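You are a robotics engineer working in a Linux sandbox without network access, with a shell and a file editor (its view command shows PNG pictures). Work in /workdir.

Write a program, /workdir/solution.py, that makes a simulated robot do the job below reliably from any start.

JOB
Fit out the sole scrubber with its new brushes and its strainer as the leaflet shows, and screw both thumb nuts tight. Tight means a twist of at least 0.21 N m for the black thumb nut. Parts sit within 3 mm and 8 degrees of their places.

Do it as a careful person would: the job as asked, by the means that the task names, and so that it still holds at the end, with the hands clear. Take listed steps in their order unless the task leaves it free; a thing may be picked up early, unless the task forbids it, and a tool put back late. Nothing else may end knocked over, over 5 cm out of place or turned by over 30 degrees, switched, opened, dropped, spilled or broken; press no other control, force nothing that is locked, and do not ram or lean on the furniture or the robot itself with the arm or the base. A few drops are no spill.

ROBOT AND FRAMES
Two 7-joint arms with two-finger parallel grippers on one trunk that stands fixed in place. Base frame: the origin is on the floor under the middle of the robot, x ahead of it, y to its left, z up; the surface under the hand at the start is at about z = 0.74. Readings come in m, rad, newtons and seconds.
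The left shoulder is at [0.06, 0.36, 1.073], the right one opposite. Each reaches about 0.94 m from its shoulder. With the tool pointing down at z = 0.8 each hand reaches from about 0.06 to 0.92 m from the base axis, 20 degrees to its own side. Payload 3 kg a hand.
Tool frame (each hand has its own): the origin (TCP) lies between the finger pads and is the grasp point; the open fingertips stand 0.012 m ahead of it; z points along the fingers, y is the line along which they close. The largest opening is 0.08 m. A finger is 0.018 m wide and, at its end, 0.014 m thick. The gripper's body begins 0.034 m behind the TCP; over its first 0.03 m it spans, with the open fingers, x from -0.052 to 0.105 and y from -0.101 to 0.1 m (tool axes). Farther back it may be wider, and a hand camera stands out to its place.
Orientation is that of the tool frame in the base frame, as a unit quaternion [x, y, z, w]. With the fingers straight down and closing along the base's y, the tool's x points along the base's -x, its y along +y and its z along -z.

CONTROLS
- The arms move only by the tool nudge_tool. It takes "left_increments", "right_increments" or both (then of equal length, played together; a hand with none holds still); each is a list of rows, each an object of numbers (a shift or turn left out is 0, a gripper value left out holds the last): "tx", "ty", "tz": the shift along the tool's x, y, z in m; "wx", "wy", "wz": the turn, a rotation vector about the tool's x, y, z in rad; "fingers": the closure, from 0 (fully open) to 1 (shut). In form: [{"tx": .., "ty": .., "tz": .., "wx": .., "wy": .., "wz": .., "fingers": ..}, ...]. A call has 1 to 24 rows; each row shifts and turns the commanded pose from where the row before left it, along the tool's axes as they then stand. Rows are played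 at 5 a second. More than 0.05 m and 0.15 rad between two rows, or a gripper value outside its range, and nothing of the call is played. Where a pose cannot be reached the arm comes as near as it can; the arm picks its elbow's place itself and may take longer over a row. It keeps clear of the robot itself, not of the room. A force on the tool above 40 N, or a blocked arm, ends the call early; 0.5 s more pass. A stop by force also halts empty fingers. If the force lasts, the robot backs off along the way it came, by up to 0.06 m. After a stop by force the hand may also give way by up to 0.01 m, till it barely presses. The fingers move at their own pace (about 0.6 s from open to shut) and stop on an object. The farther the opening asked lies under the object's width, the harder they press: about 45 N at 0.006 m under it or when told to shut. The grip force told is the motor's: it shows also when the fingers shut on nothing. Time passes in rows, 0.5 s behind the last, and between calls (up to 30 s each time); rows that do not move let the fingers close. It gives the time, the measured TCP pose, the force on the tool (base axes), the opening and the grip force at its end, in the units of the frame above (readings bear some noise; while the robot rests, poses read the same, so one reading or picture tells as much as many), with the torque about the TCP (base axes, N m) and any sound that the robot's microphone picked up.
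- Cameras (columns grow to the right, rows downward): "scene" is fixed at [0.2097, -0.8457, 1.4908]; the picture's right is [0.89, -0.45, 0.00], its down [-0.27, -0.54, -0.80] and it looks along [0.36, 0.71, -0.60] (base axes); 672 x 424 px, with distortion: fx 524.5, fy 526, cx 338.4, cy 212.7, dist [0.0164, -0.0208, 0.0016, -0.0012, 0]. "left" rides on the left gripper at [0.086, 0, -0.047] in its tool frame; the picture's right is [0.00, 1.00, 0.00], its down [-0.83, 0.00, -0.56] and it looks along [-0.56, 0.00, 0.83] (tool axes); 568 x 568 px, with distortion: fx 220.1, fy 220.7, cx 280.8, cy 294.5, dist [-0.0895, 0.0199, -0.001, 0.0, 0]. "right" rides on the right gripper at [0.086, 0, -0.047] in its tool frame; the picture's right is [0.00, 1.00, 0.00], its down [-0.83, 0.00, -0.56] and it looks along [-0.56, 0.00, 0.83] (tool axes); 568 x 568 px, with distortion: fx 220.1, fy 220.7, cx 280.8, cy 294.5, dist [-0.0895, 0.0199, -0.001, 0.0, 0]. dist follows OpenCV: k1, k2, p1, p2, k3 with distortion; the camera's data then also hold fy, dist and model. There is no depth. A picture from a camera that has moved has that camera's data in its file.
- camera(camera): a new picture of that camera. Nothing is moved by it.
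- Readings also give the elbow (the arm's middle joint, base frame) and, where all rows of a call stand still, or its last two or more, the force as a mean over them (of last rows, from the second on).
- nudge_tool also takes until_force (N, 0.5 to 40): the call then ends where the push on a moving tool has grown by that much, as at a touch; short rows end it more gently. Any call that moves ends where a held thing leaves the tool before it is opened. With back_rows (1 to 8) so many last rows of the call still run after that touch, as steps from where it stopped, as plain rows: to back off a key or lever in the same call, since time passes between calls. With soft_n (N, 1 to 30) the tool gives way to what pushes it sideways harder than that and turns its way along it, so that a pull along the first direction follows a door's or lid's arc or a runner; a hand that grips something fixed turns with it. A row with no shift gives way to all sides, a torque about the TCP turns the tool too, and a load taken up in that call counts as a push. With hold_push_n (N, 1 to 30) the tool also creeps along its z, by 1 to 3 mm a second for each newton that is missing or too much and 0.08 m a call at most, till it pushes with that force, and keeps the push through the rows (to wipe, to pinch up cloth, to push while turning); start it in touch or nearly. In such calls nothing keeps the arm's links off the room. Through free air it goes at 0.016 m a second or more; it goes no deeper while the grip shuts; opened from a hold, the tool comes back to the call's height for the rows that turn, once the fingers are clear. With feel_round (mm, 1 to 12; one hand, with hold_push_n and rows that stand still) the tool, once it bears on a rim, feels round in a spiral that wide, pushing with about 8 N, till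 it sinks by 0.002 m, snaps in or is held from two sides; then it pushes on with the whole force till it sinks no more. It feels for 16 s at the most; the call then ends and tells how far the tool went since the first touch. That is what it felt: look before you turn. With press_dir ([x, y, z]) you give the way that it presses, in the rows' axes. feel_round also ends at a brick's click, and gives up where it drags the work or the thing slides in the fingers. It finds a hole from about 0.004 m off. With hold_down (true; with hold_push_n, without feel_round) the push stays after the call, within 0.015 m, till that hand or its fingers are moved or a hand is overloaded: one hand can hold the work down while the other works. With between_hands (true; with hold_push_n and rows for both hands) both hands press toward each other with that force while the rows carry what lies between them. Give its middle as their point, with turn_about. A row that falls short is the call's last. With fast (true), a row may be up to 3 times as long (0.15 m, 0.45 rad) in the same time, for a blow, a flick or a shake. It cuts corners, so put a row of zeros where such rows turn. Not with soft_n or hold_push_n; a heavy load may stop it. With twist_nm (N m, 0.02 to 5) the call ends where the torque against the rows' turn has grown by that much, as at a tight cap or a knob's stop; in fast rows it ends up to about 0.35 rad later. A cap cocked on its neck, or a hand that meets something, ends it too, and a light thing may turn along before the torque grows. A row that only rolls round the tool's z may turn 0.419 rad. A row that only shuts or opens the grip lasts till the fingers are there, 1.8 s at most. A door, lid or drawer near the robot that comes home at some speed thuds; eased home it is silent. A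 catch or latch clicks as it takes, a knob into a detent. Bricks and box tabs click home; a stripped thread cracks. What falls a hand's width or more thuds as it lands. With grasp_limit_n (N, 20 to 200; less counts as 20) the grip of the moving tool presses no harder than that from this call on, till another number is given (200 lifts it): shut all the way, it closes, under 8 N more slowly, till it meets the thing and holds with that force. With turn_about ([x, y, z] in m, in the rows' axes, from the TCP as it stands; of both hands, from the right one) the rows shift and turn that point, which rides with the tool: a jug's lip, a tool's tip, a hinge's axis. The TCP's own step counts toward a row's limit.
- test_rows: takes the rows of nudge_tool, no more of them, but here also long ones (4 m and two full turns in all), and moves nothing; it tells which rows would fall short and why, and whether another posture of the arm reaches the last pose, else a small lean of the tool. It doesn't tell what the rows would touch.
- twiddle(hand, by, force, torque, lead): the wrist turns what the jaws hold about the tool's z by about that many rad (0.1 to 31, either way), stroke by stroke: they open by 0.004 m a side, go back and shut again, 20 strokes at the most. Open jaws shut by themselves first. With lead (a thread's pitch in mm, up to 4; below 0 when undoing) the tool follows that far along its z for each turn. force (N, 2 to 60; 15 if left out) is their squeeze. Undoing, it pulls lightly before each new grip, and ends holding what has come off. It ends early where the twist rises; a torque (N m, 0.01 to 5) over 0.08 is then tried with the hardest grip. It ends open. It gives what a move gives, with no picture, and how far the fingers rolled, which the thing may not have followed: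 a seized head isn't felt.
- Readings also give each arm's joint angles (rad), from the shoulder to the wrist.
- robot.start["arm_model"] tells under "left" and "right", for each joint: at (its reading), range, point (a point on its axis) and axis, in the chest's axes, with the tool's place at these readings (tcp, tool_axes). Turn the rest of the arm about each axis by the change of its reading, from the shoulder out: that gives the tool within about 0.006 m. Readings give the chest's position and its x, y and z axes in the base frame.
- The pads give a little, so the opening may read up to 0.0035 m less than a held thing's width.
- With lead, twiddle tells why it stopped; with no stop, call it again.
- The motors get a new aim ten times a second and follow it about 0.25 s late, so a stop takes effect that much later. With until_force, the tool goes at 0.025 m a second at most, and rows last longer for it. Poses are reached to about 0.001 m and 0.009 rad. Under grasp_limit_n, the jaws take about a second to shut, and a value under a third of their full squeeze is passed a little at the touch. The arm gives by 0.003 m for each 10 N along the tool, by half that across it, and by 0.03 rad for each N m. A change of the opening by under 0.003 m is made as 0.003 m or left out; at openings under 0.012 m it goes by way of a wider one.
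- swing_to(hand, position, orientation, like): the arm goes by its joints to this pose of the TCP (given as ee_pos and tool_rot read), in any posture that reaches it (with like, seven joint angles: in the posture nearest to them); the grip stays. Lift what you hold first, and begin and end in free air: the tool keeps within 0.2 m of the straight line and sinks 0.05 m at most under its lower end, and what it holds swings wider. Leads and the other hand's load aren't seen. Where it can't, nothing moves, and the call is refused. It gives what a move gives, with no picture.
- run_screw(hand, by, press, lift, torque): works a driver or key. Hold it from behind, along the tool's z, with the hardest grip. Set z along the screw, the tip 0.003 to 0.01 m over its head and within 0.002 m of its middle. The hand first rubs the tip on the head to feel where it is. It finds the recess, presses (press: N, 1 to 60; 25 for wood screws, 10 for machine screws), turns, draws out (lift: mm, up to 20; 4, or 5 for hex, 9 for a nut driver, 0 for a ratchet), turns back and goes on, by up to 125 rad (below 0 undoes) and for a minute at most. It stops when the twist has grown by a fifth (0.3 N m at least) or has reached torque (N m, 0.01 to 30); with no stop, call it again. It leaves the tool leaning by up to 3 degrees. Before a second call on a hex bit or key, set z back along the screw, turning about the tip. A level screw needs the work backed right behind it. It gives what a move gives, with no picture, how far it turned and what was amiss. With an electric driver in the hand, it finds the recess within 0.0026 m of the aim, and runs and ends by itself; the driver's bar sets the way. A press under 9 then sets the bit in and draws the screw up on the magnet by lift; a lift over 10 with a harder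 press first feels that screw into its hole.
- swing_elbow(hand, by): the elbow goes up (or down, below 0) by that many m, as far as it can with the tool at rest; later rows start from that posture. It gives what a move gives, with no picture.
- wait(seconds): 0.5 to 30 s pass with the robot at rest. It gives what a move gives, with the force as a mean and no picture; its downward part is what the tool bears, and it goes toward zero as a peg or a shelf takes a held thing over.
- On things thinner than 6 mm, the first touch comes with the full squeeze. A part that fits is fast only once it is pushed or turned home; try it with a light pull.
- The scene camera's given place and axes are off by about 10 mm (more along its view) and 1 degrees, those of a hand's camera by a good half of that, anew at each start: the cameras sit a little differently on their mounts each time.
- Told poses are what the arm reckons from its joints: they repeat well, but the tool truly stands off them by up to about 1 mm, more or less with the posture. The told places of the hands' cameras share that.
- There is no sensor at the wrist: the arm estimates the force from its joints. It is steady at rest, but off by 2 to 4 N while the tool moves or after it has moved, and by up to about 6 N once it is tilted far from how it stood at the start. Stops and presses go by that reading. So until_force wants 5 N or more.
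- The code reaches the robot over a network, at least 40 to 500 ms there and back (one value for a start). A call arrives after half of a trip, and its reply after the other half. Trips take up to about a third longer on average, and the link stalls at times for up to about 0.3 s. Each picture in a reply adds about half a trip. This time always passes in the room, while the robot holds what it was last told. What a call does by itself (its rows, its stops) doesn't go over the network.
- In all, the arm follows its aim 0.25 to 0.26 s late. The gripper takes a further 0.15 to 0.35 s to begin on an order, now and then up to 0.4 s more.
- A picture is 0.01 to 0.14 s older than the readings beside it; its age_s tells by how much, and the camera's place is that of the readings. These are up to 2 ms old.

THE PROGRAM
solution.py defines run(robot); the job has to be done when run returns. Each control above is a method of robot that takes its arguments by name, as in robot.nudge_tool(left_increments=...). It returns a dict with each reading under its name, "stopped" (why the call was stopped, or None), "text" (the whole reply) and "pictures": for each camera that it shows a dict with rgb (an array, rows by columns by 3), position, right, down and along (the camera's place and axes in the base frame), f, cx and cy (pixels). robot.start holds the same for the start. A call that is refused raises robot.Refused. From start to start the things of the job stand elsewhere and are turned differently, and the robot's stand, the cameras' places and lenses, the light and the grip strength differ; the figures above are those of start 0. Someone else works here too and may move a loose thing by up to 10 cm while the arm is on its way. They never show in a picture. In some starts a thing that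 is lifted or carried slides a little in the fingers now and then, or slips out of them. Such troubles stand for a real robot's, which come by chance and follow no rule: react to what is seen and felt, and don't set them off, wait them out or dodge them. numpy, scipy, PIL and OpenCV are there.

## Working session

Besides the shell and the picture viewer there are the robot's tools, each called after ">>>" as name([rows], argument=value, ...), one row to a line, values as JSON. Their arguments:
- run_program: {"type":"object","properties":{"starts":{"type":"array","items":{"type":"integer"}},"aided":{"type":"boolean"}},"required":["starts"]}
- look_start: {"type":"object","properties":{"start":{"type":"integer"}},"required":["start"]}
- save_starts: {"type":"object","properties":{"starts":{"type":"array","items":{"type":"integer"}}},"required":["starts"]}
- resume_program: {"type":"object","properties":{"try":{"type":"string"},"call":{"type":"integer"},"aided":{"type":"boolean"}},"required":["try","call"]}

Start 0 reads:
time_s: 0.0
left_ee_pos: [0.5737, 0.2411, 1.0933]
left_tool_rot: [-0.001, 1.0, -0.001, 0.0]
left_contact_force: [0.0, 0.0, 0.0]
left_wrist_torque: [0.0, 0.0, 0.0]
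left_finger_gap: 0.08
left_grasp_force: 0.2
left_joint angles: [0.105, -0.077, 0.12, 2.1, 0.012, 1.117, 0.218]
left_elbow: [0.116, 0.344, 1.3939]
right_ee_pos: [0.5715, -0.2652, 1.1125]
right_tool_rot: [-0.001, 1.0, 0.0, 0.0]
right_contact_force: [0.0, 0.0, 0.0]
right_wrist_torque: [0.0, 0.0, 0.0]
right_finger_gap: 0.08
right_grasp_force: 0.0
right_joint angles: [0.093, -0.112, 0.087, 2.089, 0.01, 1.162, 0.175]
right_elbow: [0.1059, -0.3481, 1.3961]
chest position: [0.0001, 0.0001, 1.0731]
chest axes: [[1.0, 0.0004, 0.0], [-0.0004, 1.0, 0.0], [0.0, 0.0, 1.0]]
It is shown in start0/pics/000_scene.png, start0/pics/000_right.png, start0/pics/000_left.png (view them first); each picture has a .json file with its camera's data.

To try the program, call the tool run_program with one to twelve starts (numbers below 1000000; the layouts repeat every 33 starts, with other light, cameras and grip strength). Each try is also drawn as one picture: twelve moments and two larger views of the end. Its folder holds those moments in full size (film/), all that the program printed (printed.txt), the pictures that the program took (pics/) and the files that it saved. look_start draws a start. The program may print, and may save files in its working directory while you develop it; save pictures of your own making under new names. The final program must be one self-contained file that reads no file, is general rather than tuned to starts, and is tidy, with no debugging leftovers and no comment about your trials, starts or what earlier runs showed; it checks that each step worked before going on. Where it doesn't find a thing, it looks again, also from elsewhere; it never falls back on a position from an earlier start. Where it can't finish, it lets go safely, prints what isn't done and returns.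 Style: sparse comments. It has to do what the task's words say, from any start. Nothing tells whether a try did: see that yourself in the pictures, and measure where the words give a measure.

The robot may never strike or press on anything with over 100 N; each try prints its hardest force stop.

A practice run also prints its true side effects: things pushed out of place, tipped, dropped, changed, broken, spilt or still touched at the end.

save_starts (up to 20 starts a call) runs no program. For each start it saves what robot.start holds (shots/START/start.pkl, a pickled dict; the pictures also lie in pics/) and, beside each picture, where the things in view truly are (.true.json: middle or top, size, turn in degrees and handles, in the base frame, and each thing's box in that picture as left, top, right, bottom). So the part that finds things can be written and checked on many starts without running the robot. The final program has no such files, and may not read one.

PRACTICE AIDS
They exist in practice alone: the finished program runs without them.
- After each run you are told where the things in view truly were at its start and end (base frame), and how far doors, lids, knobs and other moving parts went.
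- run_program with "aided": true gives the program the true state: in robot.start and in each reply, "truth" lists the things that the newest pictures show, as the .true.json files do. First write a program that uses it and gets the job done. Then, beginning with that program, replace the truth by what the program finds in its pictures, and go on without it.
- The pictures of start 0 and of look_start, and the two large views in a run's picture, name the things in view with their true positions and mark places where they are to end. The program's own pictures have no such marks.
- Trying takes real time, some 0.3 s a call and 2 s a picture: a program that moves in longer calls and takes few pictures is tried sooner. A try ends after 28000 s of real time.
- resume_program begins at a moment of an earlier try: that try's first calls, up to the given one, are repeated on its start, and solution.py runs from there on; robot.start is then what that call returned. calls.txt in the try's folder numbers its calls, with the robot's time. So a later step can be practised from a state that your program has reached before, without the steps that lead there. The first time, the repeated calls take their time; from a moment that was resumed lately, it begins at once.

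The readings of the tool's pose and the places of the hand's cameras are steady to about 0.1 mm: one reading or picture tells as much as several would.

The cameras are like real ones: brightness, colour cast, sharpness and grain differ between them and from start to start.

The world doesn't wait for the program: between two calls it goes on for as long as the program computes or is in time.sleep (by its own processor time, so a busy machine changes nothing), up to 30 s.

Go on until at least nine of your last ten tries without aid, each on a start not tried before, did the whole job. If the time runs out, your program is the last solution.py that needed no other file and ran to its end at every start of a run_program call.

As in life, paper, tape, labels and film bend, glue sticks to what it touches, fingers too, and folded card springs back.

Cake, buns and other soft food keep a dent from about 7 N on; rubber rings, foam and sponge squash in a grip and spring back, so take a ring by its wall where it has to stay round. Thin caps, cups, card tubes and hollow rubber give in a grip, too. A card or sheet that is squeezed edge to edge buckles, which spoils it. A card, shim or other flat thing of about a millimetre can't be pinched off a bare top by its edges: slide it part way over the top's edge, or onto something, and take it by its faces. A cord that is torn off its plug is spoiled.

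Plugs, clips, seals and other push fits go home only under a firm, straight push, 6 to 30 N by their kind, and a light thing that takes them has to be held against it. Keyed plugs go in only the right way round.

```bash
cd /workdir && ls -laR . | head -50 && cat start0/pics/*.json
```

```text
.:
total 16
drwxr-xr-x  4 agent agent 4096 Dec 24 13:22 .
drwxr-xr-x 22 root  root  4096 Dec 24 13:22 ..
drwxr-xr-x  2 agent agent 4096 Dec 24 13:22 pics
drwxr-xr-x  3 agent agent 4096 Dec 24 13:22 start0

./pics:
total 8
drwxr-xr-x 2 agent agent 4096 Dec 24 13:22 .
drwxr-xr-x 4 agent agent 4096 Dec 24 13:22 ..

./start0:
total 12
drwxr-xr-x 3 agent agent 4096 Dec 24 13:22 .
drwxr-xr-x 4 agent agent 4096 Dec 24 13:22 ..
drwxr-xr-x 2 agent agent 4096 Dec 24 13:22 pics

./start0/pics:
total 1288
drwxr-xr-x 2 agent agent   4096 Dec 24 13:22 .
drwxr-xr-x 3 agent agent   4096 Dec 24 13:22 ..
-rw-r--r-- 1 agent agent    272 Jan  1  1970 000_left.json
-rw-r--r-- 1 agent agent 496301 Jan  1  1970 000_left.png
-rw-r--r-- 1 agent agent    272 Jan  1  1970 000_right.json
-rw-r--r-- 1 agent agent 376612 Jan  1  1970 000_right.png
-rw-r--r-- 1 agent agent    277 Jan  1  1970 000_scene.json
-rw-r--r-- 1 agent agent 418306 Jan  1  1970 000_scene.png
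{"position": [0.4877, 0.2426, 1.1402], "right": [-0.0007, 1.0, -0.0021], "down": [0.8276, 0.0017, 0.5615], "along": [0.5615, -0.0013, -0.8276], "f": 220.1, "cx": 280.8, "cy": 294.5, "fy": 220.7, "dist": [-0.0895, 0.0199, -0.001, 0.0, 0], "model": "radial", "age_s": 0.121}{"position": [0.4862, -0.2651, 1.1604], "right": [-0.0009, 1.0, -0.0003], "down": [0.8268, 0.0009, 0.5625], "along": [0.5625, 0.0002, -0.8268], "f": 220.1, "cx": 280.8, "cy": 294.5, "fy": 220.7, "dist": [-0.0895, 0.0199, -0.001, 0.0, 0], "model": "radial", "age_s": 0.122}{"position": [0.2097, -0.8457, 1.4908], "right": [0.8916, -0.4529, 0.0], "down": [-0.272, -0.5354, -0.7996], "along": [0.3621, 0.7129, -0.6005], "f": 524.5, "cx": 338.4, "cy": 212.7, "fy": 526.0, "dist": [0.0164, -0.0208, 0.0016, -0.0012, 0], "model": "radial", "age_s": 0.127}
```

View /workdir/start0/pics/000_scene.png

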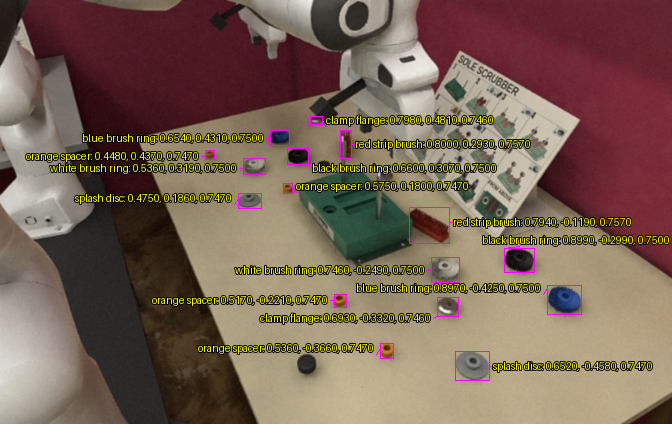

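View /workdir/start0/pics/000_right.png

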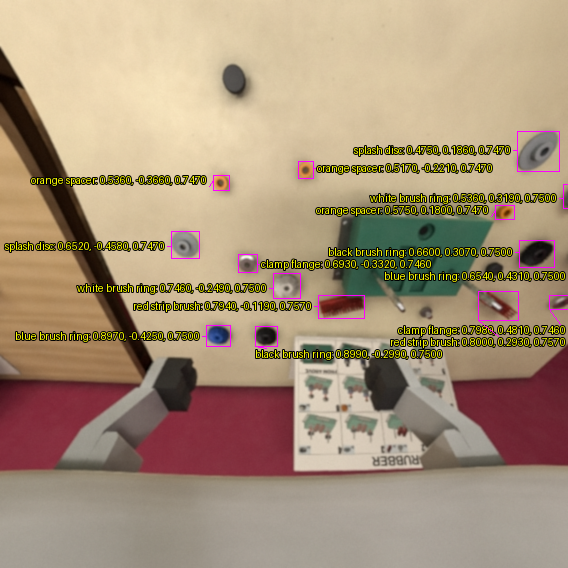

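View /workdir/start0/pics/000_left.png

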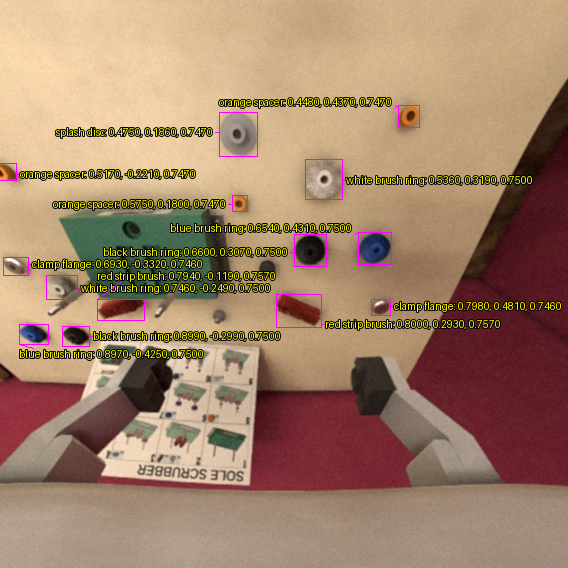

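>>> save_starts(starts=[0,1,2,3,4,5,6,7,8,9,10,11,12,13,14,15,16,17,18,19])

```text
shots/0: start.pkl, pics/000_scene.true.json, pics/000_right.true.json, pics/000_left.true.json
shots/1: start.pkl, pics/000_scene.true.json, pics/000_right.true.json, pics/000_left.true.json
shots/2: start.pkl, pics/000_scene.true.json, pics/000_right.true.json, pics/000_left.true.json
shots/3: start.pkl, pics/000_scene.true.json, pics/000_right.true.json, pics/000_left.true.json
shots/4: start.pkl, pics/000_scene.true.json, pics/000_right.true.json, pics/000_left.true.json
shots/5: start.pkl, pics/000_scene.true.json, pics/000_right.true.json, pics/000_left.true.json
shots/6: start.pkl, pics/000_scene.true.json, pics/000_right.true.json, pics/000_left.true.json
shots/7: start.pkl, pics/000_scene.true.json, pics/000_right.true.json, pics/000_left.true.json
shots/8: start.pkl, pics/000_scene.true.json, pics/000_right.true.json, pics/000_left.true.json
shots/9: start.pkl, pics/000_scene.true.json, pics/000_right.true.json, pics/000_left.true.json
shots/10: start.pkl, pics/000_scene.true.json, pics/000_right.true.json, pics/000_left.true.json
shots/11: start.pkl, pics/000_scene.true.json, pics/000_right.true.json, pics/000_left.true.json
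shots/12: start.pkl, pics/000_scene.true.json, pics/000_right.true.json, pics/000_left.true.json
shots/13: start.pkl, pics/000_scene.true.json, pics/000_right.true.json, pics/000_left.true.json
shots/14: start.pkl, pics/000_scene.true.json, pics/000_right.true.json, pics/000_left.true.json
shots/15: start.pkl, pics/000_scene.true.json, pics/000_right.true.json, pics/000_left.true.json
shots/16: start.pkl, pics/000_scene.true.json, pics/000_right.true.json, pics/000_left.true.json
shots/17: start.pkl, pics/000_scene.true.json, pics/000_right.true.json, pics/000_left.true.json
shots/18: start.pkl, pics/000_scene.true.json, pics/000_right.true.json, pics/000_left.true.json
shots/19: start.pkl, pics/000_scene.true.json, pics/000_right.true.json, pics/000_left.true.json
```

```bash
cd /workdir && nproc && free -g && python3 -c "import cv2, scipy, numpy, sys; print(cv2.__version__, scipy.__version__, numpy.__version__, sys.version)"; pip list 2>/dev/null | head -80
```

```text
2
               total        used        free      shared  buff/cache   available
Mem:               3           0           3           0           0           3
Swap:              0           0           0
4.12.0 1.16.1 2.3.5 3.13.15 (main, Aug  5 2026, 12:25:43) [GCC 15.3.0]
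```

```bash
cd /workdir && ls -R shots/0; for f in shots/0/pics/*.true.json; do echo $f; cat $f; echo; done; python3 -c "
import pickle
s=pickle.load(open('shots/0/start.pkl','rb'))
for k,v in s.items():
    if k=='pictures':
        for c,p in v.items(): print(c,{a:(b.shape if a=='rgb' else b) for a,b in p.items()})
    else: print(k,repr(v))
"
```

```text
shots/0:
pics
start.pkl

shots/0/pics:
000_left.json
000_left.png
000_left.true.json
000_right.json
000_right.png
000_right.true.json
000_scene.json
000_scene.png
000_scene.true.json
shots/0/pics/000_left.true.json
{"time_s": 0.0, "things": [{"name": "splash disc", "centre": [0.475, 0.186, 0.747], "size": [0.056, 0.053, 0.014], "yaw": -166.0, "tilt": 0, "foot_top_z": [0.74, 0.754], "box": [219, 112, 257, 156]}, {"name": "black brush ring", "centre": [0.66, 0.307, 0.75], "size": [0.057, 0.057, 0.02], "yaw": 39.0, "tilt": 0, "foot_top_z": [0.74, 0.76], "box": [294, 234, 326, 266]}, {"name": "orange spacer", "centre": [0.575, 0.18, 0.747], "size": [0.024, 0.023, 0.014], "yaw": 178.0, "tilt": 0, "foot_top_z": [0.74, 0.754], "box": [232, 195, 247, 211]}, {"name": "blue brush ring", "centre": [0.654, 0.431, 0.75], "size": [0.057, 0.057, 0.02], "yaw": -60.0, "tilt": 0, "foot_top_z": [0.74, 0.76], "box": [358, 232, 391, 264]}, {"name": "orange spacer", "centre": [0.448, 0.437, 0.747], "size": [0.024, 0.023, 0.014], "yaw": -149.0, "tilt": 0, "foot_top_z": [0.74, 0.754], "box": [398, 105, 419, 127]}, {"name": "white brush ring", "centre": [0.536, 0.319, 0.75], "size": [0.057, 0.057, 0.02], "yaw": -45.0, "tilt": 0, "foot_top_z": [0.74, 0.76], "box": [305, 159, 342, 199]}, {"name": "clamp flange", "centre": [0.798, 0.481, 0.746], "size": [0.04, 0.038, 0.012], "yaw": -14.0, "tilt": 0, "foot_top_z": [0.74, 0.752], "box": [371, 299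, 390, 315]}, {"name": "red strip brush", "centre": [0.8, 0.293, 0.757], "size": [0.03, 0.1, 0.034], "yaw": 153.0, "tilt": 0, "foot_top_z": [0.74, 0.774], "box": [276, 294, 321, 327]}, {"name": "splash disc", "centre": [0.652, -0.458, 0.747], "size": [0.056, 0.053, 0.014], "yaw": 175.0, "tilt": 0, "foot_top_z": [0.74, 0.754]}, {"name": "black brush ring", "centre": [0.899, -0.299, 0.75], "size": [0.057, 0.057, 0.02], "yaw": -53.0, "tilt": 0, "foot_top_z": [0.74, 0.76], "box": [62, 326, 89, 346]}, {"name": "orange spacer", "centre": [0.517, -0.221, 0.747], "size": [0.024, 0.023, 0.014], "yaw": -8.0, "tilt": 0, "foot_top_z": [0.74, 0.754], "box": [-11, 163, 16, 180]}, {"name": "blue brush ring", "centre": [0.897, -0.425, 0.75], "size": [0.057, 0.057, 0.02], "yaw": 59.0, "tilt": 0, "foot_top_z": [0.74, 0.76], "box": [19, 324, 48, 344]}, {"name": "orange spacer", "centre": [0.536, -0.366, 0.747], "size": [0.024, 0.023, 0.014], "yaw": -37.0, "tilt": 0, "foot_top_z": [0.74, 0.754]}, {"name": "white brush ring", "centre": [0.746, -0.249, 0.75], "size": [0.057, 0.057, 0.02], "yaw": 27.0, "tilt": 0, "foot_top_z": [0.74, 0.76], "box": [46, 275, 77, 299]}, {"name": "clamp flange", "centre": [0.693, -0.332, 0.746], "size": [0.04, 0.038, 0.012], "yaw": -138.0, "tilt": 0, "foot_top_z": [0.74, 0.752], "box": [3, 257, 28, 275]}, {"name": "red strip brush", "centre": [0.794, -0.119, 0.757], "size": [0.03, 0.1, 0.034], "yaw": 16.0, "tilt": 0, "foot_top_z": [0.74, 0.774], "box": [97, 299, 144, 320]}]}
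shots/0/pics/000_right.true.json
{"time_s": 0.0, "things": [{"name": "splash disc", "centre": [0.475, 0.186, 0.747], "size": [0.056, 0.053, 0.014], "yaw": -166.0, "tilt": 0, "foot_top_z": [0.74, 0.754], "box": [517, 131, 559, 171]}, {"name": "black brush ring", "centre": [0.66, 0.307, 0.75], "size": [0.057, 0.057, 0.02], "yaw": 39.0, "tilt": 0, "foot_top_z": [0.74, 0.76], "box": [519, 240, 554, 267]}, {"name": "orange spacer", "centre": [0.575, 0.18, 0.747], "size": [0.024, 0.023, 0.014], "yaw": 178.0, "tilt": 0, "foot_top_z": [0.74, 0.754], "box": [495, 205, 514, 219]}, {"name": "blue brush ring", "centre": [0.654, 0.431, 0.75], "size": [0.057, 0.057, 0.02], "yaw": -60.0, "tilt": 0, "foot_top_z": [0.74, 0.76], "box": [569, 251, 575, 262]}, {"name": "orange spacer", "centre": [0.448, 0.437, 0.747], "size": [0.024, 0.023, 0.014], "yaw": -149.0, "tilt": 0, "foot_top_z": [0.74, 0.754]}, {"name": "white brush ring", "centre": [0.536, 0.319, 0.75], "size": [0.057, 0.057, 0.02], "yaw": -45.0, "tilt": 0, "foot_top_z": [0.74, 0.76], "box": [563, 184, 576, 208]}, {"name": "clamp flange", "centre": [0.798, 0.481, 0.746], "size": [0.04, 0.038, 0.012], "yaw": -14.0, "tilt": 0, "foot_top_z": [0.74, 0.752], "box": [549, 295, 571, 309]}, {"name": "red strip brush", "centre": [0.8, 0.293, 0.757], "size": [0.03, 0.1, 0.034], "yaw": 153.0, "tilt": 0, "foot_top_z": [0.74, 0.774], "box": [478, 291, 518, 320]}, {"name": "splash disc", "centre": [0.652, -0.458, 0.747], "size": [0.056, 0.053, 0.014], "yaw": 175.0, "tilt": 0, "foot_top_z": [0.74, 0.754], "box": [171, 231, 199, 258]}, {"name": "black brush ring", "centre": [0.899, -0.299, 0.75], "size": [0.057, 0.057, 0.02], "yaw": -53.0, "tilt": 0, "foot_top_z": [0.74, 0.76], "box": [255, 326, 277, 346]}, {"name": "orange spacer", "centre": [0.517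, -0.221, 0.747], "size": [0.024, 0.023, 0.014], "yaw": -8.0, "tilt": 0, "foot_top_z": [0.74, 0.754], "box": [298, 161, 313, 178]}, {"name": "blue brush ring", "centre": [0.897, -0.425, 0.75], "size": [0.057, 0.057, 0.02], "yaw": 59.0, "tilt": 0, "foot_top_z": [0.74, 0.76], "box": [206, 325, 230, 346]}, {"name": "orange spacer", "centre": [0.536, -0.366, 0.747], "size": [0.024, 0.023, 0.014], "yaw": -37.0, "tilt": 0, "foot_top_z": [0.74, 0.754], "box": [213, 175, 229, 190]}, {"name": "white brush ring", "centre": [0.746, -0.249, 0.75], "size": [0.057, 0.057, 0.02], "yaw": 27.0, "tilt": 0, "foot_top_z": [0.74, 0.76], "box": [273, 273, 300, 298]}, {"name": "clamp flange", "centre": [0.693, -0.332, 0.746], "size": [0.04, 0.038, 0.012], "yaw": -138.0, "tilt": 0, "foot_top_z": [0.74, 0.752], "box": [238, 254, 257, 272]}, {"name": "red strip brush", "centre": [0.794, -0.119, 0.757], "size": [0.03, 0.1, 0.034], "yaw": 16.0, "tilt": 0, "foot_top_z": [0.74, 0.774], "box": [318, 295, 364, 318]}]}
shots/0/pics/000_scene.true.json
{"time_s": 0.0, "things": [{"name": "splash disc", "centre": [0.475, 0.186, 0.747], "size": [0.056, 0.053, 0.014], "yaw": -166.0, "tilt": 0, "foot_top_z": [0.74, 0.754], "box": [238, 193, 261, 208]}, {"name": "black brush ring", "centre": [0.66, 0.307, 0.75], "size": [0.057, 0.057, 0.02], "yaw": 39.0, "tilt": 0, "foot_top_z": [0.74, 0.76], "box": [287, 148, 308, 164]}, {"name": "orange spacer", "centre": [0.575, 0.18, 0.747], "size": [0.024, 0.023, 0.014], "yaw": 178.0, "tilt": 0, "foot_top_z": [0.74, 0.754], "box": [283, 183, 292, 193]}, {"name": "blue brush ring", "centre": [0.654, 0.431, 0.75], "size": [0.057, 0.057, 0.02], "yaw": -60.0, "tilt": 0, "foot_top_z": [0.74, 0.76], "box": [270, 130, 289, 145]}, {"name": "orange spacer", "centre": [0.448, 0.437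, 0.747], "size": [0.024, 0.023, 0.014], "yaw": -149.0, "tilt": 0, "foot_top_z": [0.74, 0.754], "box": [205, 150, 214, 159]}, {"name": "white brush ring", "centre": [0.536, 0.319, 0.75], "size": [0.057, 0.057, 0.02], "yaw": -45.0, "tilt": 0, "foot_top_z": [0.74, 0.76], "box": [243, 158, 265, 174]}, {"name": "clamp flange", "centre": [0.798, 0.481, 0.746], "size": [0.04, 0.038, 0.012], "yaw": -14.0, "tilt": 0, "foot_top_z": [0.74, 0.752], "box": [310, 116, 322, 124]}, {"name": "red strip brush", "centre": [0.8, 0.293, 0.757], "size": [0.03, 0.1, 0.034], "yaw": 153.0, "tilt": 0, "foot_top_z": [0.74, 0.774], "box": [340, 130, 351, 158]}, {"name": "splash disc", "centre": [0.652, -0.458, 0.747], "size": [0.056, 0.053, 0.014], "yaw": 175.0, "tilt": 0, "foot_top_z": [0.74, 0.754], "box": [455, 351, 489, 380]}, {"name": "black brush ring", "centre": [0.899, -0.299, 0.75], "size": [0.057, 0.057, 0.02], "yaw": -53.0, "tilt": 0, "foot_top_z": [0.74, 0.76], "box": [504, 248, 534, 272]}, {"name": "orange spacer", "centre": [0.517, -0.221, 0.747], "size": [0.024, 0.023, 0.014], "yaw": -8.0, "tilt": 0, "foot_top_z": [0.74, 0.754], "box": [334, 294, 346, 307]}, {"name": "blue brush ring", "centre": [0.897, -0.425, 0.75], "size": [0.057, 0.057, 0.02], "yaw": 59.0, "tilt": 0, "foot_top_z": [0.74, 0.76], "box": [547, 285, 581, 314]}, {"name": "orange spacer", "centre": [0.536, -0.366, 0.747], "size": [0.024, 0.023, 0.014], "yaw": -37.0, "tilt": 0, "foot_top_z": [0.74, 0.754], "box": [380, 343, 393, 358]}, {"name": "white brush ring", "centre": [0.746, -0.249, 0.75], "size": [0.057, 0.057, 0.02], "yaw": 27.0, "tilt": 0, "foot_top_z": [0.74, 0.76], "box": [431, 257, 459, 282]}, {"name": "clamp flange", "centre": [0.693, -0.332, 0.746], "size": [0.04, 0.038, 0.012], "yaw": -138.0, "tilt": 0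, "foot_top_z": [0.74, 0.752], "box": [437, 297, 458, 316]}, {"name": "red strip brush", "centre": [0.794, -0.119, 0.757], "size": [0.03, 0.1, 0.034], "yaw": 16.0, "tilt": 0, "foot_top_z": [0.74, 0.774], "box": [409, 207, 449, 243]}]}
stopped None
text 'time_s: 0.0\nleft_ee_pos: [0.5737, 0.2411, 1.0933]\nleft_tool_rot: [-0.001, 1.0, -0.001, 0.0]\nleft_contact_force: [0.0, 0.0, 0.0]\nleft_wrist_torque: [0.0, 0.0, 0.0]\nleft_finger_gap: 0.08\nleft_grasp_force: 0.2\nleft_joint angles: [0.105, -0.077, 0.12, 2.1, 0.012, 1.117, 0.218]\nleft_elbow: [0.116, 0.344, 1.3939]\nright_ee_pos: [0.5715, -0.2652, 1.1125]\nright_tool_rot: [-0.001, 1.0, 0.0, 0.0]\nright_contact_force: [0.0, 0.0, 0.0]\nright_wrist_torque: [0.0, 0.0, 0.0]\nright_finger_gap: 0.08\nright_grasp_force: 0.0\nright_joint angles: [0.093, -0.112, 0.087, 2.089, 0.01, 1.162, 0.175]\nright_elbow: [0.1059, -0.3481, 1.3961]\nchest position: [0.0001, 0.0001, 1.0731]\nchest axes: [[1.0, 0.0004, 0.0], [-0.0004, 1.0, 0.0], [0.0, 0.0, 1.0]]'
time_s 0.0
left_ee_pos [0.5737, 0.2411, 1.0933]
left_tool_rot [-0.001, 1.0, -0.001, 0.0]
left_contact_force [0.0, 0.0, 0.0]
left_wrist_torque [0.0, 0.0, 0.0]
left_finger_gap 0.08
left_grasp_force 0.2
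left_joint angles [0.105, -0.077, 0.12, 2.1, 0.012, 1.117, 0.218]
left_elbow [0.116, 0.344, 1.3939]
right_ee_pos [0.5715, -0.2652, 1.1125]
right_tool_rot [-0.001, 1.0, 0.0, 0.0]
right_contact_force [0.0, 0.0, 0.0]
right_wrist_torque [0.0, 0.0, 0.0]
right_finger_gap 0.08
right_grasp_force 0.0
right_joint angles [0.093, -0.112, 0.087, 2.089, 0.01, 1.162, 0.175]
right_elbow [0.1059, -0.3481, 1.3961]
chest position [0.0001, 0.0001, 1.0731]
chest axes [[1.0, 0.0004, 0.0], [-0.0004, 1.0, 0.0], [0.0, 0.0, 1.0]]
scene {'position': array([ 0.2097, -0.8457,  1.4908]), 'right': array([ 0.8916, -0.4529,  0.    ]), 'down': array([-0.272 , -0.5354, -0.7996]), 'along': array([ 0.3621,  0.7129, -0.6005]), 'f': 524.5, 'cx': 338.4, 'cy': 212.7, 'fy': 526.0, 'dist': array([ 0.0164, -0.0208,  0.0016, -0.0012,  0.    ]), 'model': 'radial', 'age_s': 0.127, 'rgb': (424, 672, 3)}
right {'position': array([ 0.4862, -0.2651,  1.1604]), 'right': array([-9.e-04,  1.e+00, -3.e-04]), 'down': array([0.8268, 0.0009, 0.5625]), 'along': array([ 5.625e-01,  2.000e-04, -8.268e-01]), 'f': 220.1, 'cx': 280.8, 'cy': 294.5, 'fy': 220.7, 'dist': array([-0.0895,  0.0199, -0.001 ,  0.    ,  0.    ]), 'model': 'radial', 'age_s': 0.122, 'rgb': (568, 568, 3)}
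left {'position': array([0.4877, 0.2426, 1.1402]), 'right': array([-7.0e-04,  1.0e+00, -2.1e-03]), 'down': array([0.8276, 0.0017, 0.5615]), 'along': array([ 0.5615, -0.0013, -0.8276]), 'f': 220.1, 'cx': 280.8, 'cy': 294.5, 'fy': 220.7, 'dist': array([-0.0895,  0.0199, -0.001 ,  0.    ,  0.    ]), 'model': 'radial', 'age_s': 0.121, 'rgb': (568, 568, 3)}
arm_model {'left': {'at': [0.10437, -0.07679, 0.11973, 2.10033, 0.01187, 1.11788, 0.21886], 'range': [[-2.86234, 2.86234], [-1.72788, 1.72788], [-2.86234, 2.86234], [0.10472, 3.03687], [-2.86234, 2.86234], [-0.57596, 3.12414], [-3.64774, 2.07694]], 'point': [[0.06, 0.36, 0.0], [0.06, 0.36, 0.0], [0.0359, 0.3625, 0.3151], [0.1161, 0.3442, 0.3213], [0.4881, 0.2605, 0.2273], [0.4881, 0.2605, 0.2273], [0.574, 0.2413, 0.1203]], 'axis': [[0.0, 0.0, -1.0], [0.1041, 0.9946, 0.0], [0.0762, -0.008, -0.9971], [0.2218, 0.9751, 0.0092], [-0.8775, 0.1955, 0.438], [0.2167, 0.9762, -0.0016], [0.0008, 0.0015, 1.0]], 'slides': [False, False, False, False, False, False, False], 'tcp': [0.5739, 0.2411, 0.0203], 'tool_axes': [[-1.0, -0.0005, 0.0008], [-0.0005, 1.0, -0.0015], [-0.0008, -0.0015, -1.0]]}, 'right': {'at': [0.0918, -0.11135, 0.08796, 2.08933, 0.01065, 1.16291, 0.17436], 'range': [[-2.86234, 2.86234], [-1.72788, 1.72788], [-2.86234, 2.86234], [0.10472, 3.03687], [-2.86234, 2.86234], [-0.57596, 3.12414], [-3.64774, 2.07694]], 'point': [[0.06, -0.36, 0.0], [0.06, -0.36, 0.0], [0.0251, -0.3632, 0.314], [0.1057, -0.3485, 0.3232], [0.4849, -0.2806, 0.2466], [0.4849, -0.2806, 0.2466], [0.5716, -0.2653, 0.1396]], 'axis': [[0.0, 0.0, 1.0], [-0.0916, 0.9958, 0.0], [-0.1106, -0.0102, 0.9938], [-0.1782, 0.984, -0.0098], [0.904, 0.1598, -0.3966], [-0.174, 0.9847, 0.0], [0.0002, 0.0001, -1.0]], 'slides': [False, False, False, False, False, False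, False], 'tcp': [0.5716, -0.2653, 0.0396], 'tool_axes': [[-1.0, -0.0006, -0.0002], [-0.0006, 1.0, 0.0001], [0.0002, 0.0001, -1.0]]}}
```

```bash
cd /workdir && mkdir -p v && cat > mont.py <<'E'
import sys, cv2, numpy as np
def mont(files, out, cols, scale=1.0):
    ims=[cv2.imread(f) if isinstance(f,str) else f for f in files]
    ims=[cv2.resize(i,None,fx=scale,fy=scale,interpolation=cv2.INTER_CUBIC if scale>1 else cv2.INTER_AREA) for i in ims]
    h=max(i.shape[0] for i in ims); w=max(i.shape[1] for i in ims)
    rows=(len(ims)+cols-1)//cols
    M=np.zeros((rows*h,cols*w,3),np.uint8)
    for k,i in enumerate(ims):
        M[k//cols*h:k//cols*h+i.shape[0],k%cols*w:k%cols*w+i.shape[1]]=i
    cv2.imwrite(out,M)
if __name__=='__main__':
    mont(sys.argv[4:],sys.argv[1],int(sys.argv[2]),float(sys.argv[3]))
E
python3 mont.py v/a.png 3 1 shots/{0,1,2,3,4,5,6,7,8}/pics/000_scene.png; python3 mont.py v/b.png 1 2.5 shots/0/pics/000_scene.png
```

```text
(no output)
```

View /workdir/v/a.png

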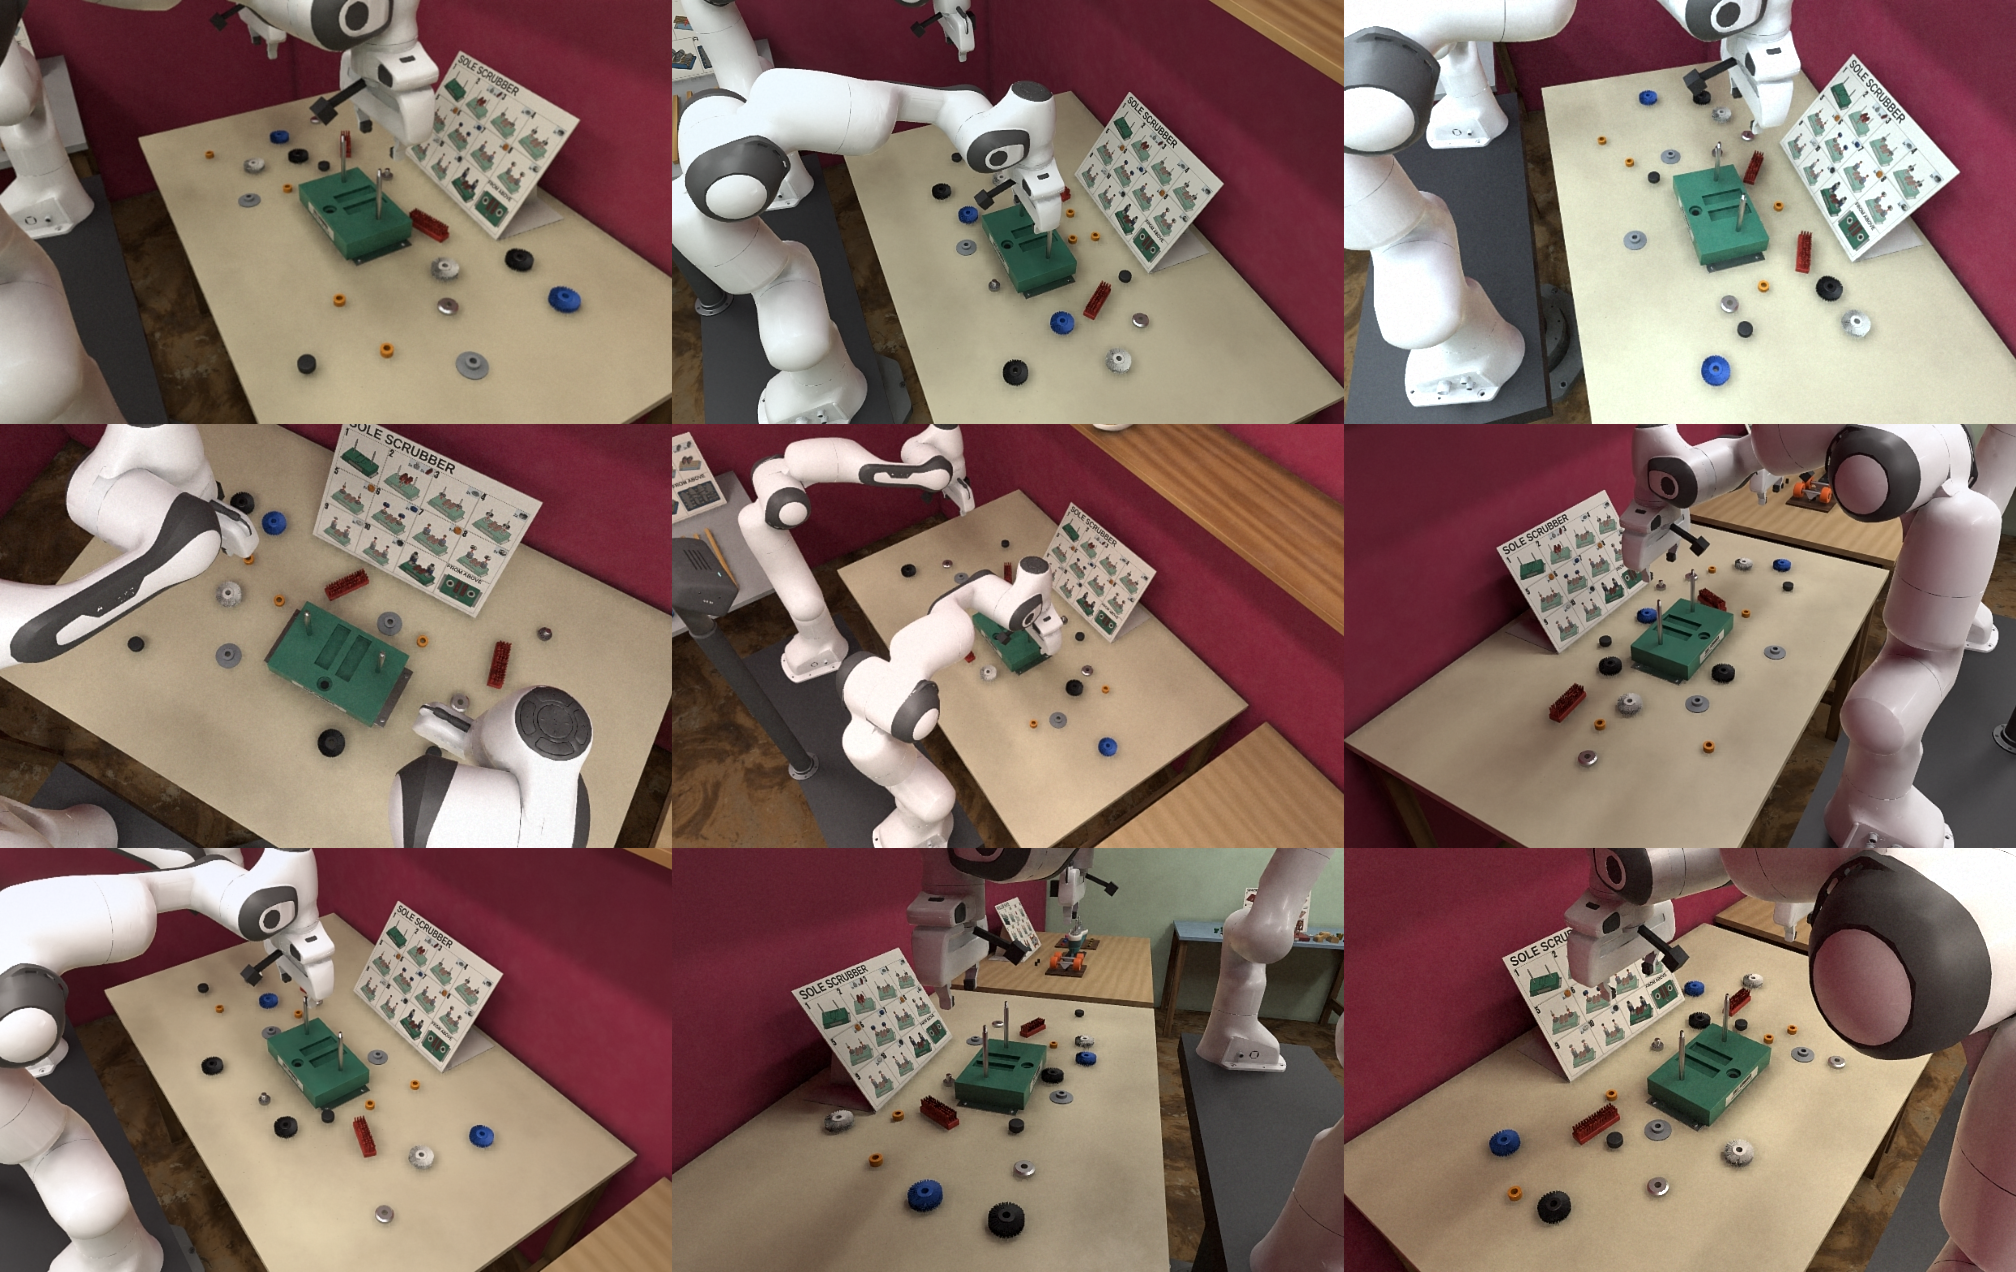

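View /workdir/v/b.png

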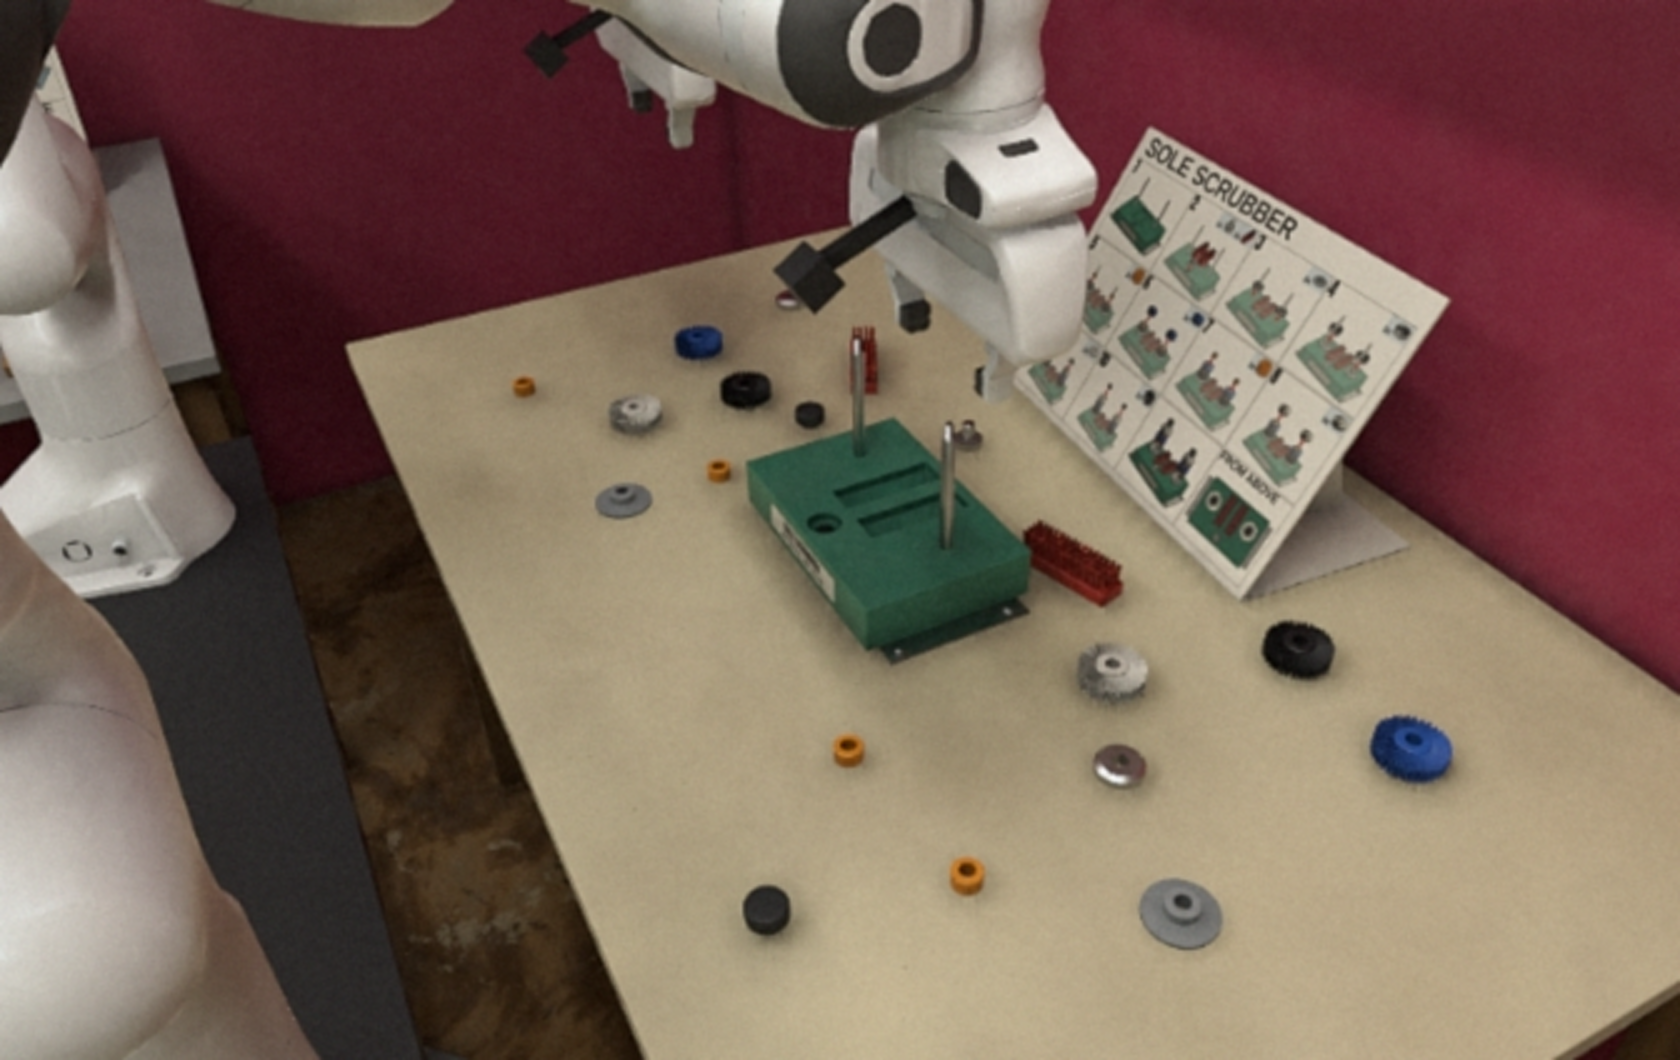

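```bash
cd /workdir && python3 -c "
import json,pickle,collections,numpy as np
allp=[]
for s in range(20):
    st=pickle.load(open(f'shots/{s}/start.pkl','rb'))
    names=collections.Counter()
    T={}
    for c in ['scene','left','right']:
        for t in json.load(open(f'shots/{s}/pics/000_{c}.true.json'))['things']:
            T[(t['name'],tuple(t['centre']))]=t
    for k in T: names[k[0]]+=1; allp.append(k[1])
    P=np.array([k[1] for k in T])
    print(s,len(T),st['left_ee_pos'],st['right_ee_pos'],st['chest position'],P.min(0),P.max(0), [n for n in names if n not in ['splash disc','black brush ring','orange spacer','blue brush ring','white brush ring','clamp flange','red strip brush']])
    p=st['pictures']
    print('    ',[ (c,p[c]['rgb'].shape,p[c]['f'],p[c]['cx'],p[c]['cy']) for c in p], st['left_tool_rot'],st['right_tool_rot'])
"; python3 mont.py v/a.png 4 0.88 shots/{1,2,3,4,5,7}/pics/000_{right,left}.png
```

```text
0 16 [0.5737, 0.2411, 1.0933] [0.5715, -0.2652, 1.1125] [0.0001, 0.0001, 1.0731] [ 0.448 -0.458  0.746] [0.899 0.481 0.757] []
     [('scene', (424, 672, 3), 524.5, 338.4, 212.7), ('right', (568, 568, 3), 220.1, 280.8, 294.5), ('left', (568, 568, 3), 220.1, 280.8, 294.5)] [-0.001, 1.0, -0.001, 0.0] [-0.001, 1.0, 0.0, 0.0]
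1 16 [0.5684, 0.216, 1.1642] [0.5284, -0.3242, 1.082] [-0.0002, 0.0001, 1.073] [ 0.44  -0.538  0.746] [0.806 0.328 0.757] []
     [('scene', (424, 672, 3), 551.4, 338.4, 212.7), ('right', (568, 568, 3), 220.1, 280.8, 294.5), ('left', (568, 568, 3), 220.1, 280.8, 294.5)] [0.0, 1.0, 0.0, 0.0] [0.0, 1.0, 0.0, 0.0]
2 16 [0.6175, 0.1705, 1.1414] [0.6028, -0.2486, 1.1656] [-0.0, 0.0, 1.073] [ 0.384 -0.517  0.746] [0.806 0.351 0.757] []
     [('scene', (424, 672, 3), 469.9, 338.4, 212.7), ('right', (568, 568, 3), 220.1, 280.8, 294.5), ('left', (568, 568, 3), 220.1, 280.8, 294.5)] [0.0, 1.0, 0.0, 0.0] [-0.001, 1.0, 0.0, 0.0]
3 16 [0.5963, 0.3355, 1.1374] [0.4958, -0.1833, 1.1329] [-0.0001, 0.0, 1.0729] [ 0.464 -0.373  0.746] [0.847 0.509 0.757] []
     [('scene', (424, 672, 3), 564.4, 338.4, 212.7), ('right', (568, 568, 3), 220.1, 280.8, 294.5), ('left', (568, 568, 3), 220.1, 280.8, 294.5)] [-0.001, 1.0, 0.0, 0.0] [0.0, 1.0, 0.0, 0.0]
4 16 [0.6001, 0.3389, 1.141] [0.5213, -0.2041, 1.0895] [-0.0001, 0.0001, 1.0731] [ 0.444 -0.464  0.746] [0.778 0.53  0.757] []
     [('scene', (424, 672, 3), 564.4, 338.4, 212.7), ('right', (568, 568, 3), 220.1, 280.8, 294.5), ('left', (568, 568, 3), 220.1, 280.8, 294.5)] [0.0, 1.0, 0.0, 0.0] [0.0, 1.0, 0.0, 0.0]
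5 16 [0.5767, 0.2125, 1.0667] [0.5302, -0.2565, 1.0606] [0.0002, 0.0001, 1.0731] [ 0.39  -0.45   0.746] [0.764 0.487 0.757] []
     [('scene', (424, 672, 3), 564.4, 338.4, 212.7), ('right', (568, 568, 3), 220.1, 280.8, 294.5), ('left', (568, 568, 3), 220.1, 280.8, 294.5)] [0.0, 1.0, 0.0, 0.0] [0.0, 1.0, 0.0, 0.0]
6 16 [0.5936, 0.1687, 1.0724] [0.5414, -0.2491, 1.1533] [0.0001, 0.0, 1.0729] [ 0.43  -0.554  0.746] [0.866 0.345 0.757] []
     [('scene', (424, 672, 3), 564.4, 338.4, 212.7), ('right', (568, 568, 3), 220.1, 280.8, 294.5), ('left', (568, 568, 3), 220.1, 280.8, 294.5)] [-0.001, 1.0, 0.0, -0.001] [0.0, 1.0, 0.0, -0.001]
7 16 [0.601, 0.2398, 1.0632] [0.5044, -0.2582, 1.1104] [0.0, -0.0003, 1.073] [ 0.43  -0.382  0.746] [0.893 0.381 0.757] []
     [('scene', (424, 672, 3), 414.1, 338.4, 212.7), ('right', (568, 568, 3), 220.1, 280.8, 294.5), ('left', (568, 568, 3), 220.1, 280.8, 294.5)] [0.0, 1.0, 0.0, 0.0] [0.0, 1.0, 0.0, 0.0]
8 16 [0.6373, 0.1651, 1.1005] [0.5284, -0.224, 1.0725] [-0.0001, -0.0, 1.0731] [ 0.408 -0.457  0.746] [0.859 0.417 0.757] []
     [('scene', (424, 672, 3), 505.9, 338.4, 212.7), ('right', (568, 568, 3), 220.1, 280.8, 294.5), ('left', (568, 568, 3), 220.1, 280.8, 294.5)] [0.001, 1.0, 0.0, -0.001] [0.0, 1.0, 0.0, 0.0]
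9 16 [0.5906, 0.2714, 1.1586] [0.4706, -0.2309, 1.1522] [-0.0001, 0.0002, 1.0731] [ 0.407 -0.535  0.746] [0.924 0.306 0.757] []
     [('scene', (424, 672, 3), 458.5, 338.4, 212.7), ('right', (568, 568, 3), 220.1, 280.8, 294.5), ('left', (568, 568, 3), 220.1, 280.8, 294.5)] [0.0, 1.0, 0.0, 0.0] [0.0, 1.0, 0.0, 0.0]
10 16 [0.5851, 0.2568, 1.1529] [0.5882, -0.2837, 1.1584] [-0.0001, 0.0, 1.0729] [ 0.455 -0.442  0.746] [0.882 0.367 0.757] []
     [('scene', (424, 672, 3), 416.6, 338.4, 212.7), ('right', (568, 568, 3), 220.1, 280.8, 294.5), ('left', (568, 568, 3), 220.1, 280.8, 294.5)] [0.0, 1.0, 0.0, 0.001] [-0.001, 1.0, 0.0, 0.0]
11 16 [0.5819, 0.1641, 1.0781] [0.6173, -0.2683, 1.1387] [-0.0, 0.0001, 1.0731] [ 0.373 -0.44   0.746] [0.836 0.289 0.757] []
     [('scene', (424, 672, 3), 564.4, 338.4, 212.7), ('right', (568, 568, 3), 220.1, 280.8, 294.5), ('left', (568, 568, 3), 220.1, 280.8, 294.5)] [0.0, 1.0, 0.0, 0.0] [-0.001, 1.0, 0.0, 0.0]
12 16 [0.5693, 0.3888, 1.1342] [0.5241, -0.1331, 1.075] [0.0, 0.0002, 1.073] [ 0.361 -0.362  0.746] [0.918 0.521 0.757] []
     [('scene', (424, 672, 3), 513.7, 338.4, 212.7), ('right', (568, 568, 3), 220.1, 280.8, 294.5), ('left', (568, 568, 3), 220.1, 280.8, 294.5)] [0.0, 1.0, 0.0, 0.0] [-0.001, 1.0, -0.001, 0.0]
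13 16 [0.4882, 0.1802, 1.1652] [0.5764, -0.2394, 1.0962] [-0.0001, 0.0001, 1.073] [ 0.389 -0.528  0.746] [0.84  0.439 0.757] []
     [('scene', (424, 672, 3), 463.9, 338.4, 212.7), ('right', (568, 568, 3), 220.1, 280.8, 294.5), ('left', (568, 568, 3), 220.1, 280.8, 294.5)] [0.001, 1.0, 0.001, -0.001] [0.0, 1.0, 0.0, 0.0]
14 16 [0.4172, 0.3839, 1.1343] [0.6601, -0.0181, 1.0929] [-0.0001, 0.0001, 1.0731] [ 0.401 -0.28   0.746] [0.846 0.607 0.757] []
     [('scene', (424, 672, 3), 442.4, 338.4, 212.7), ('right', (568, 568, 3), 220.1, 280.8, 294.5), ('left', (568, 568, 3), 220.1, 280.8, 294.5)] [0.0, 1.0, 0.0, 0.0] [0.0, 1.0, 0.0, 0.0]
15 16 [0.5429, 0.336, 1.1386] [0.559, -0.1433, 1.0743] [-0.0001, 0.0, 1.0732] [ 0.481 -0.283  0.746] [0.889 0.494 0.757] []
     [('scene', (424, 672, 3), 564.4, 338.4, 212.7), ('right', (568, 568, 3), 220.1, 280.8, 294.5), ('left', (568, 568, 3), 220.1, 280.8, 294.5)] [0.001, 1.0, 0.001, 0.001] [0.0, 1.0, 0.0, 0.0]
16 16 [0.5064, 0.205, 1.1598] [0.6483, -0.2485, 1.1635] [0.0002, -0.0001, 1.0731] [ 0.372 -0.432  0.746] [0.914 0.411 0.757] []
     [('scene', (424, 672, 3), 497.9, 338.4, 212.7), ('right', (568, 568, 3), 220.1, 280.8, 294.5), ('left', (568, 568, 3), 220.1, 280.8, 294.5)] [0.0, 1.0, 0.0, -0.001] [-0.001, 1.0, 0.0, 0.0]
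17 16 [0.5062, 0.3509, 1.1392] [0.4993, -0.1884, 1.0967] [-0.0001, -0.0001, 1.073] [ 0.377 -0.355  0.746] [0.859 0.39  0.757] []
     [('scene', (424, 672, 3), 449.7, 338.4, 212.7), ('right', (568, 568, 3), 220.1, 280.8, 294.5), ('left', (568, 568, 3), 220.1, 280.8, 294.5)] [0.0, 1.0, 0.0, 0.0] [0.0, 1.0, 0.0, 0.0]
18 16 [0.6138, 0.1991, 1.0667] [0.5143, -0.2885, 1.1399] [0.0001, -0.0, 1.0732] [ 0.356 -0.466  0.746] [0.832 0.522 0.757] []
     [('scene', (424, 672, 3), 472.8, 338.4, 212.7), ('right', (568, 568, 3), 220.1, 280.8, 294.5), ('left', (568, 568, 3), 220.1, 280.8, 294.5)] [0.0, 1.0, 0.0, 0.0] [0.0, 1.0, 0.0, 0.0]
19 16 [0.5055, 0.268, 1.1123] [0.5704, -0.1564, 1.1127] [0.0001, 0.0, 1.0727] [ 0.378 -0.383  0.746] [0.866 0.442 0.757] []
     [('scene', (424, 672, 3), 481.1, 338.4, 212.7), ('right', (568, 568, 3), 220.1, 280.8, 294.5), ('left', (568, 568, 3), 220.1, 280.8, 294.5)] [0.0, 1.0, 0.0, 0.0] [0.0, 1.0, 0.0, 0.0]
```

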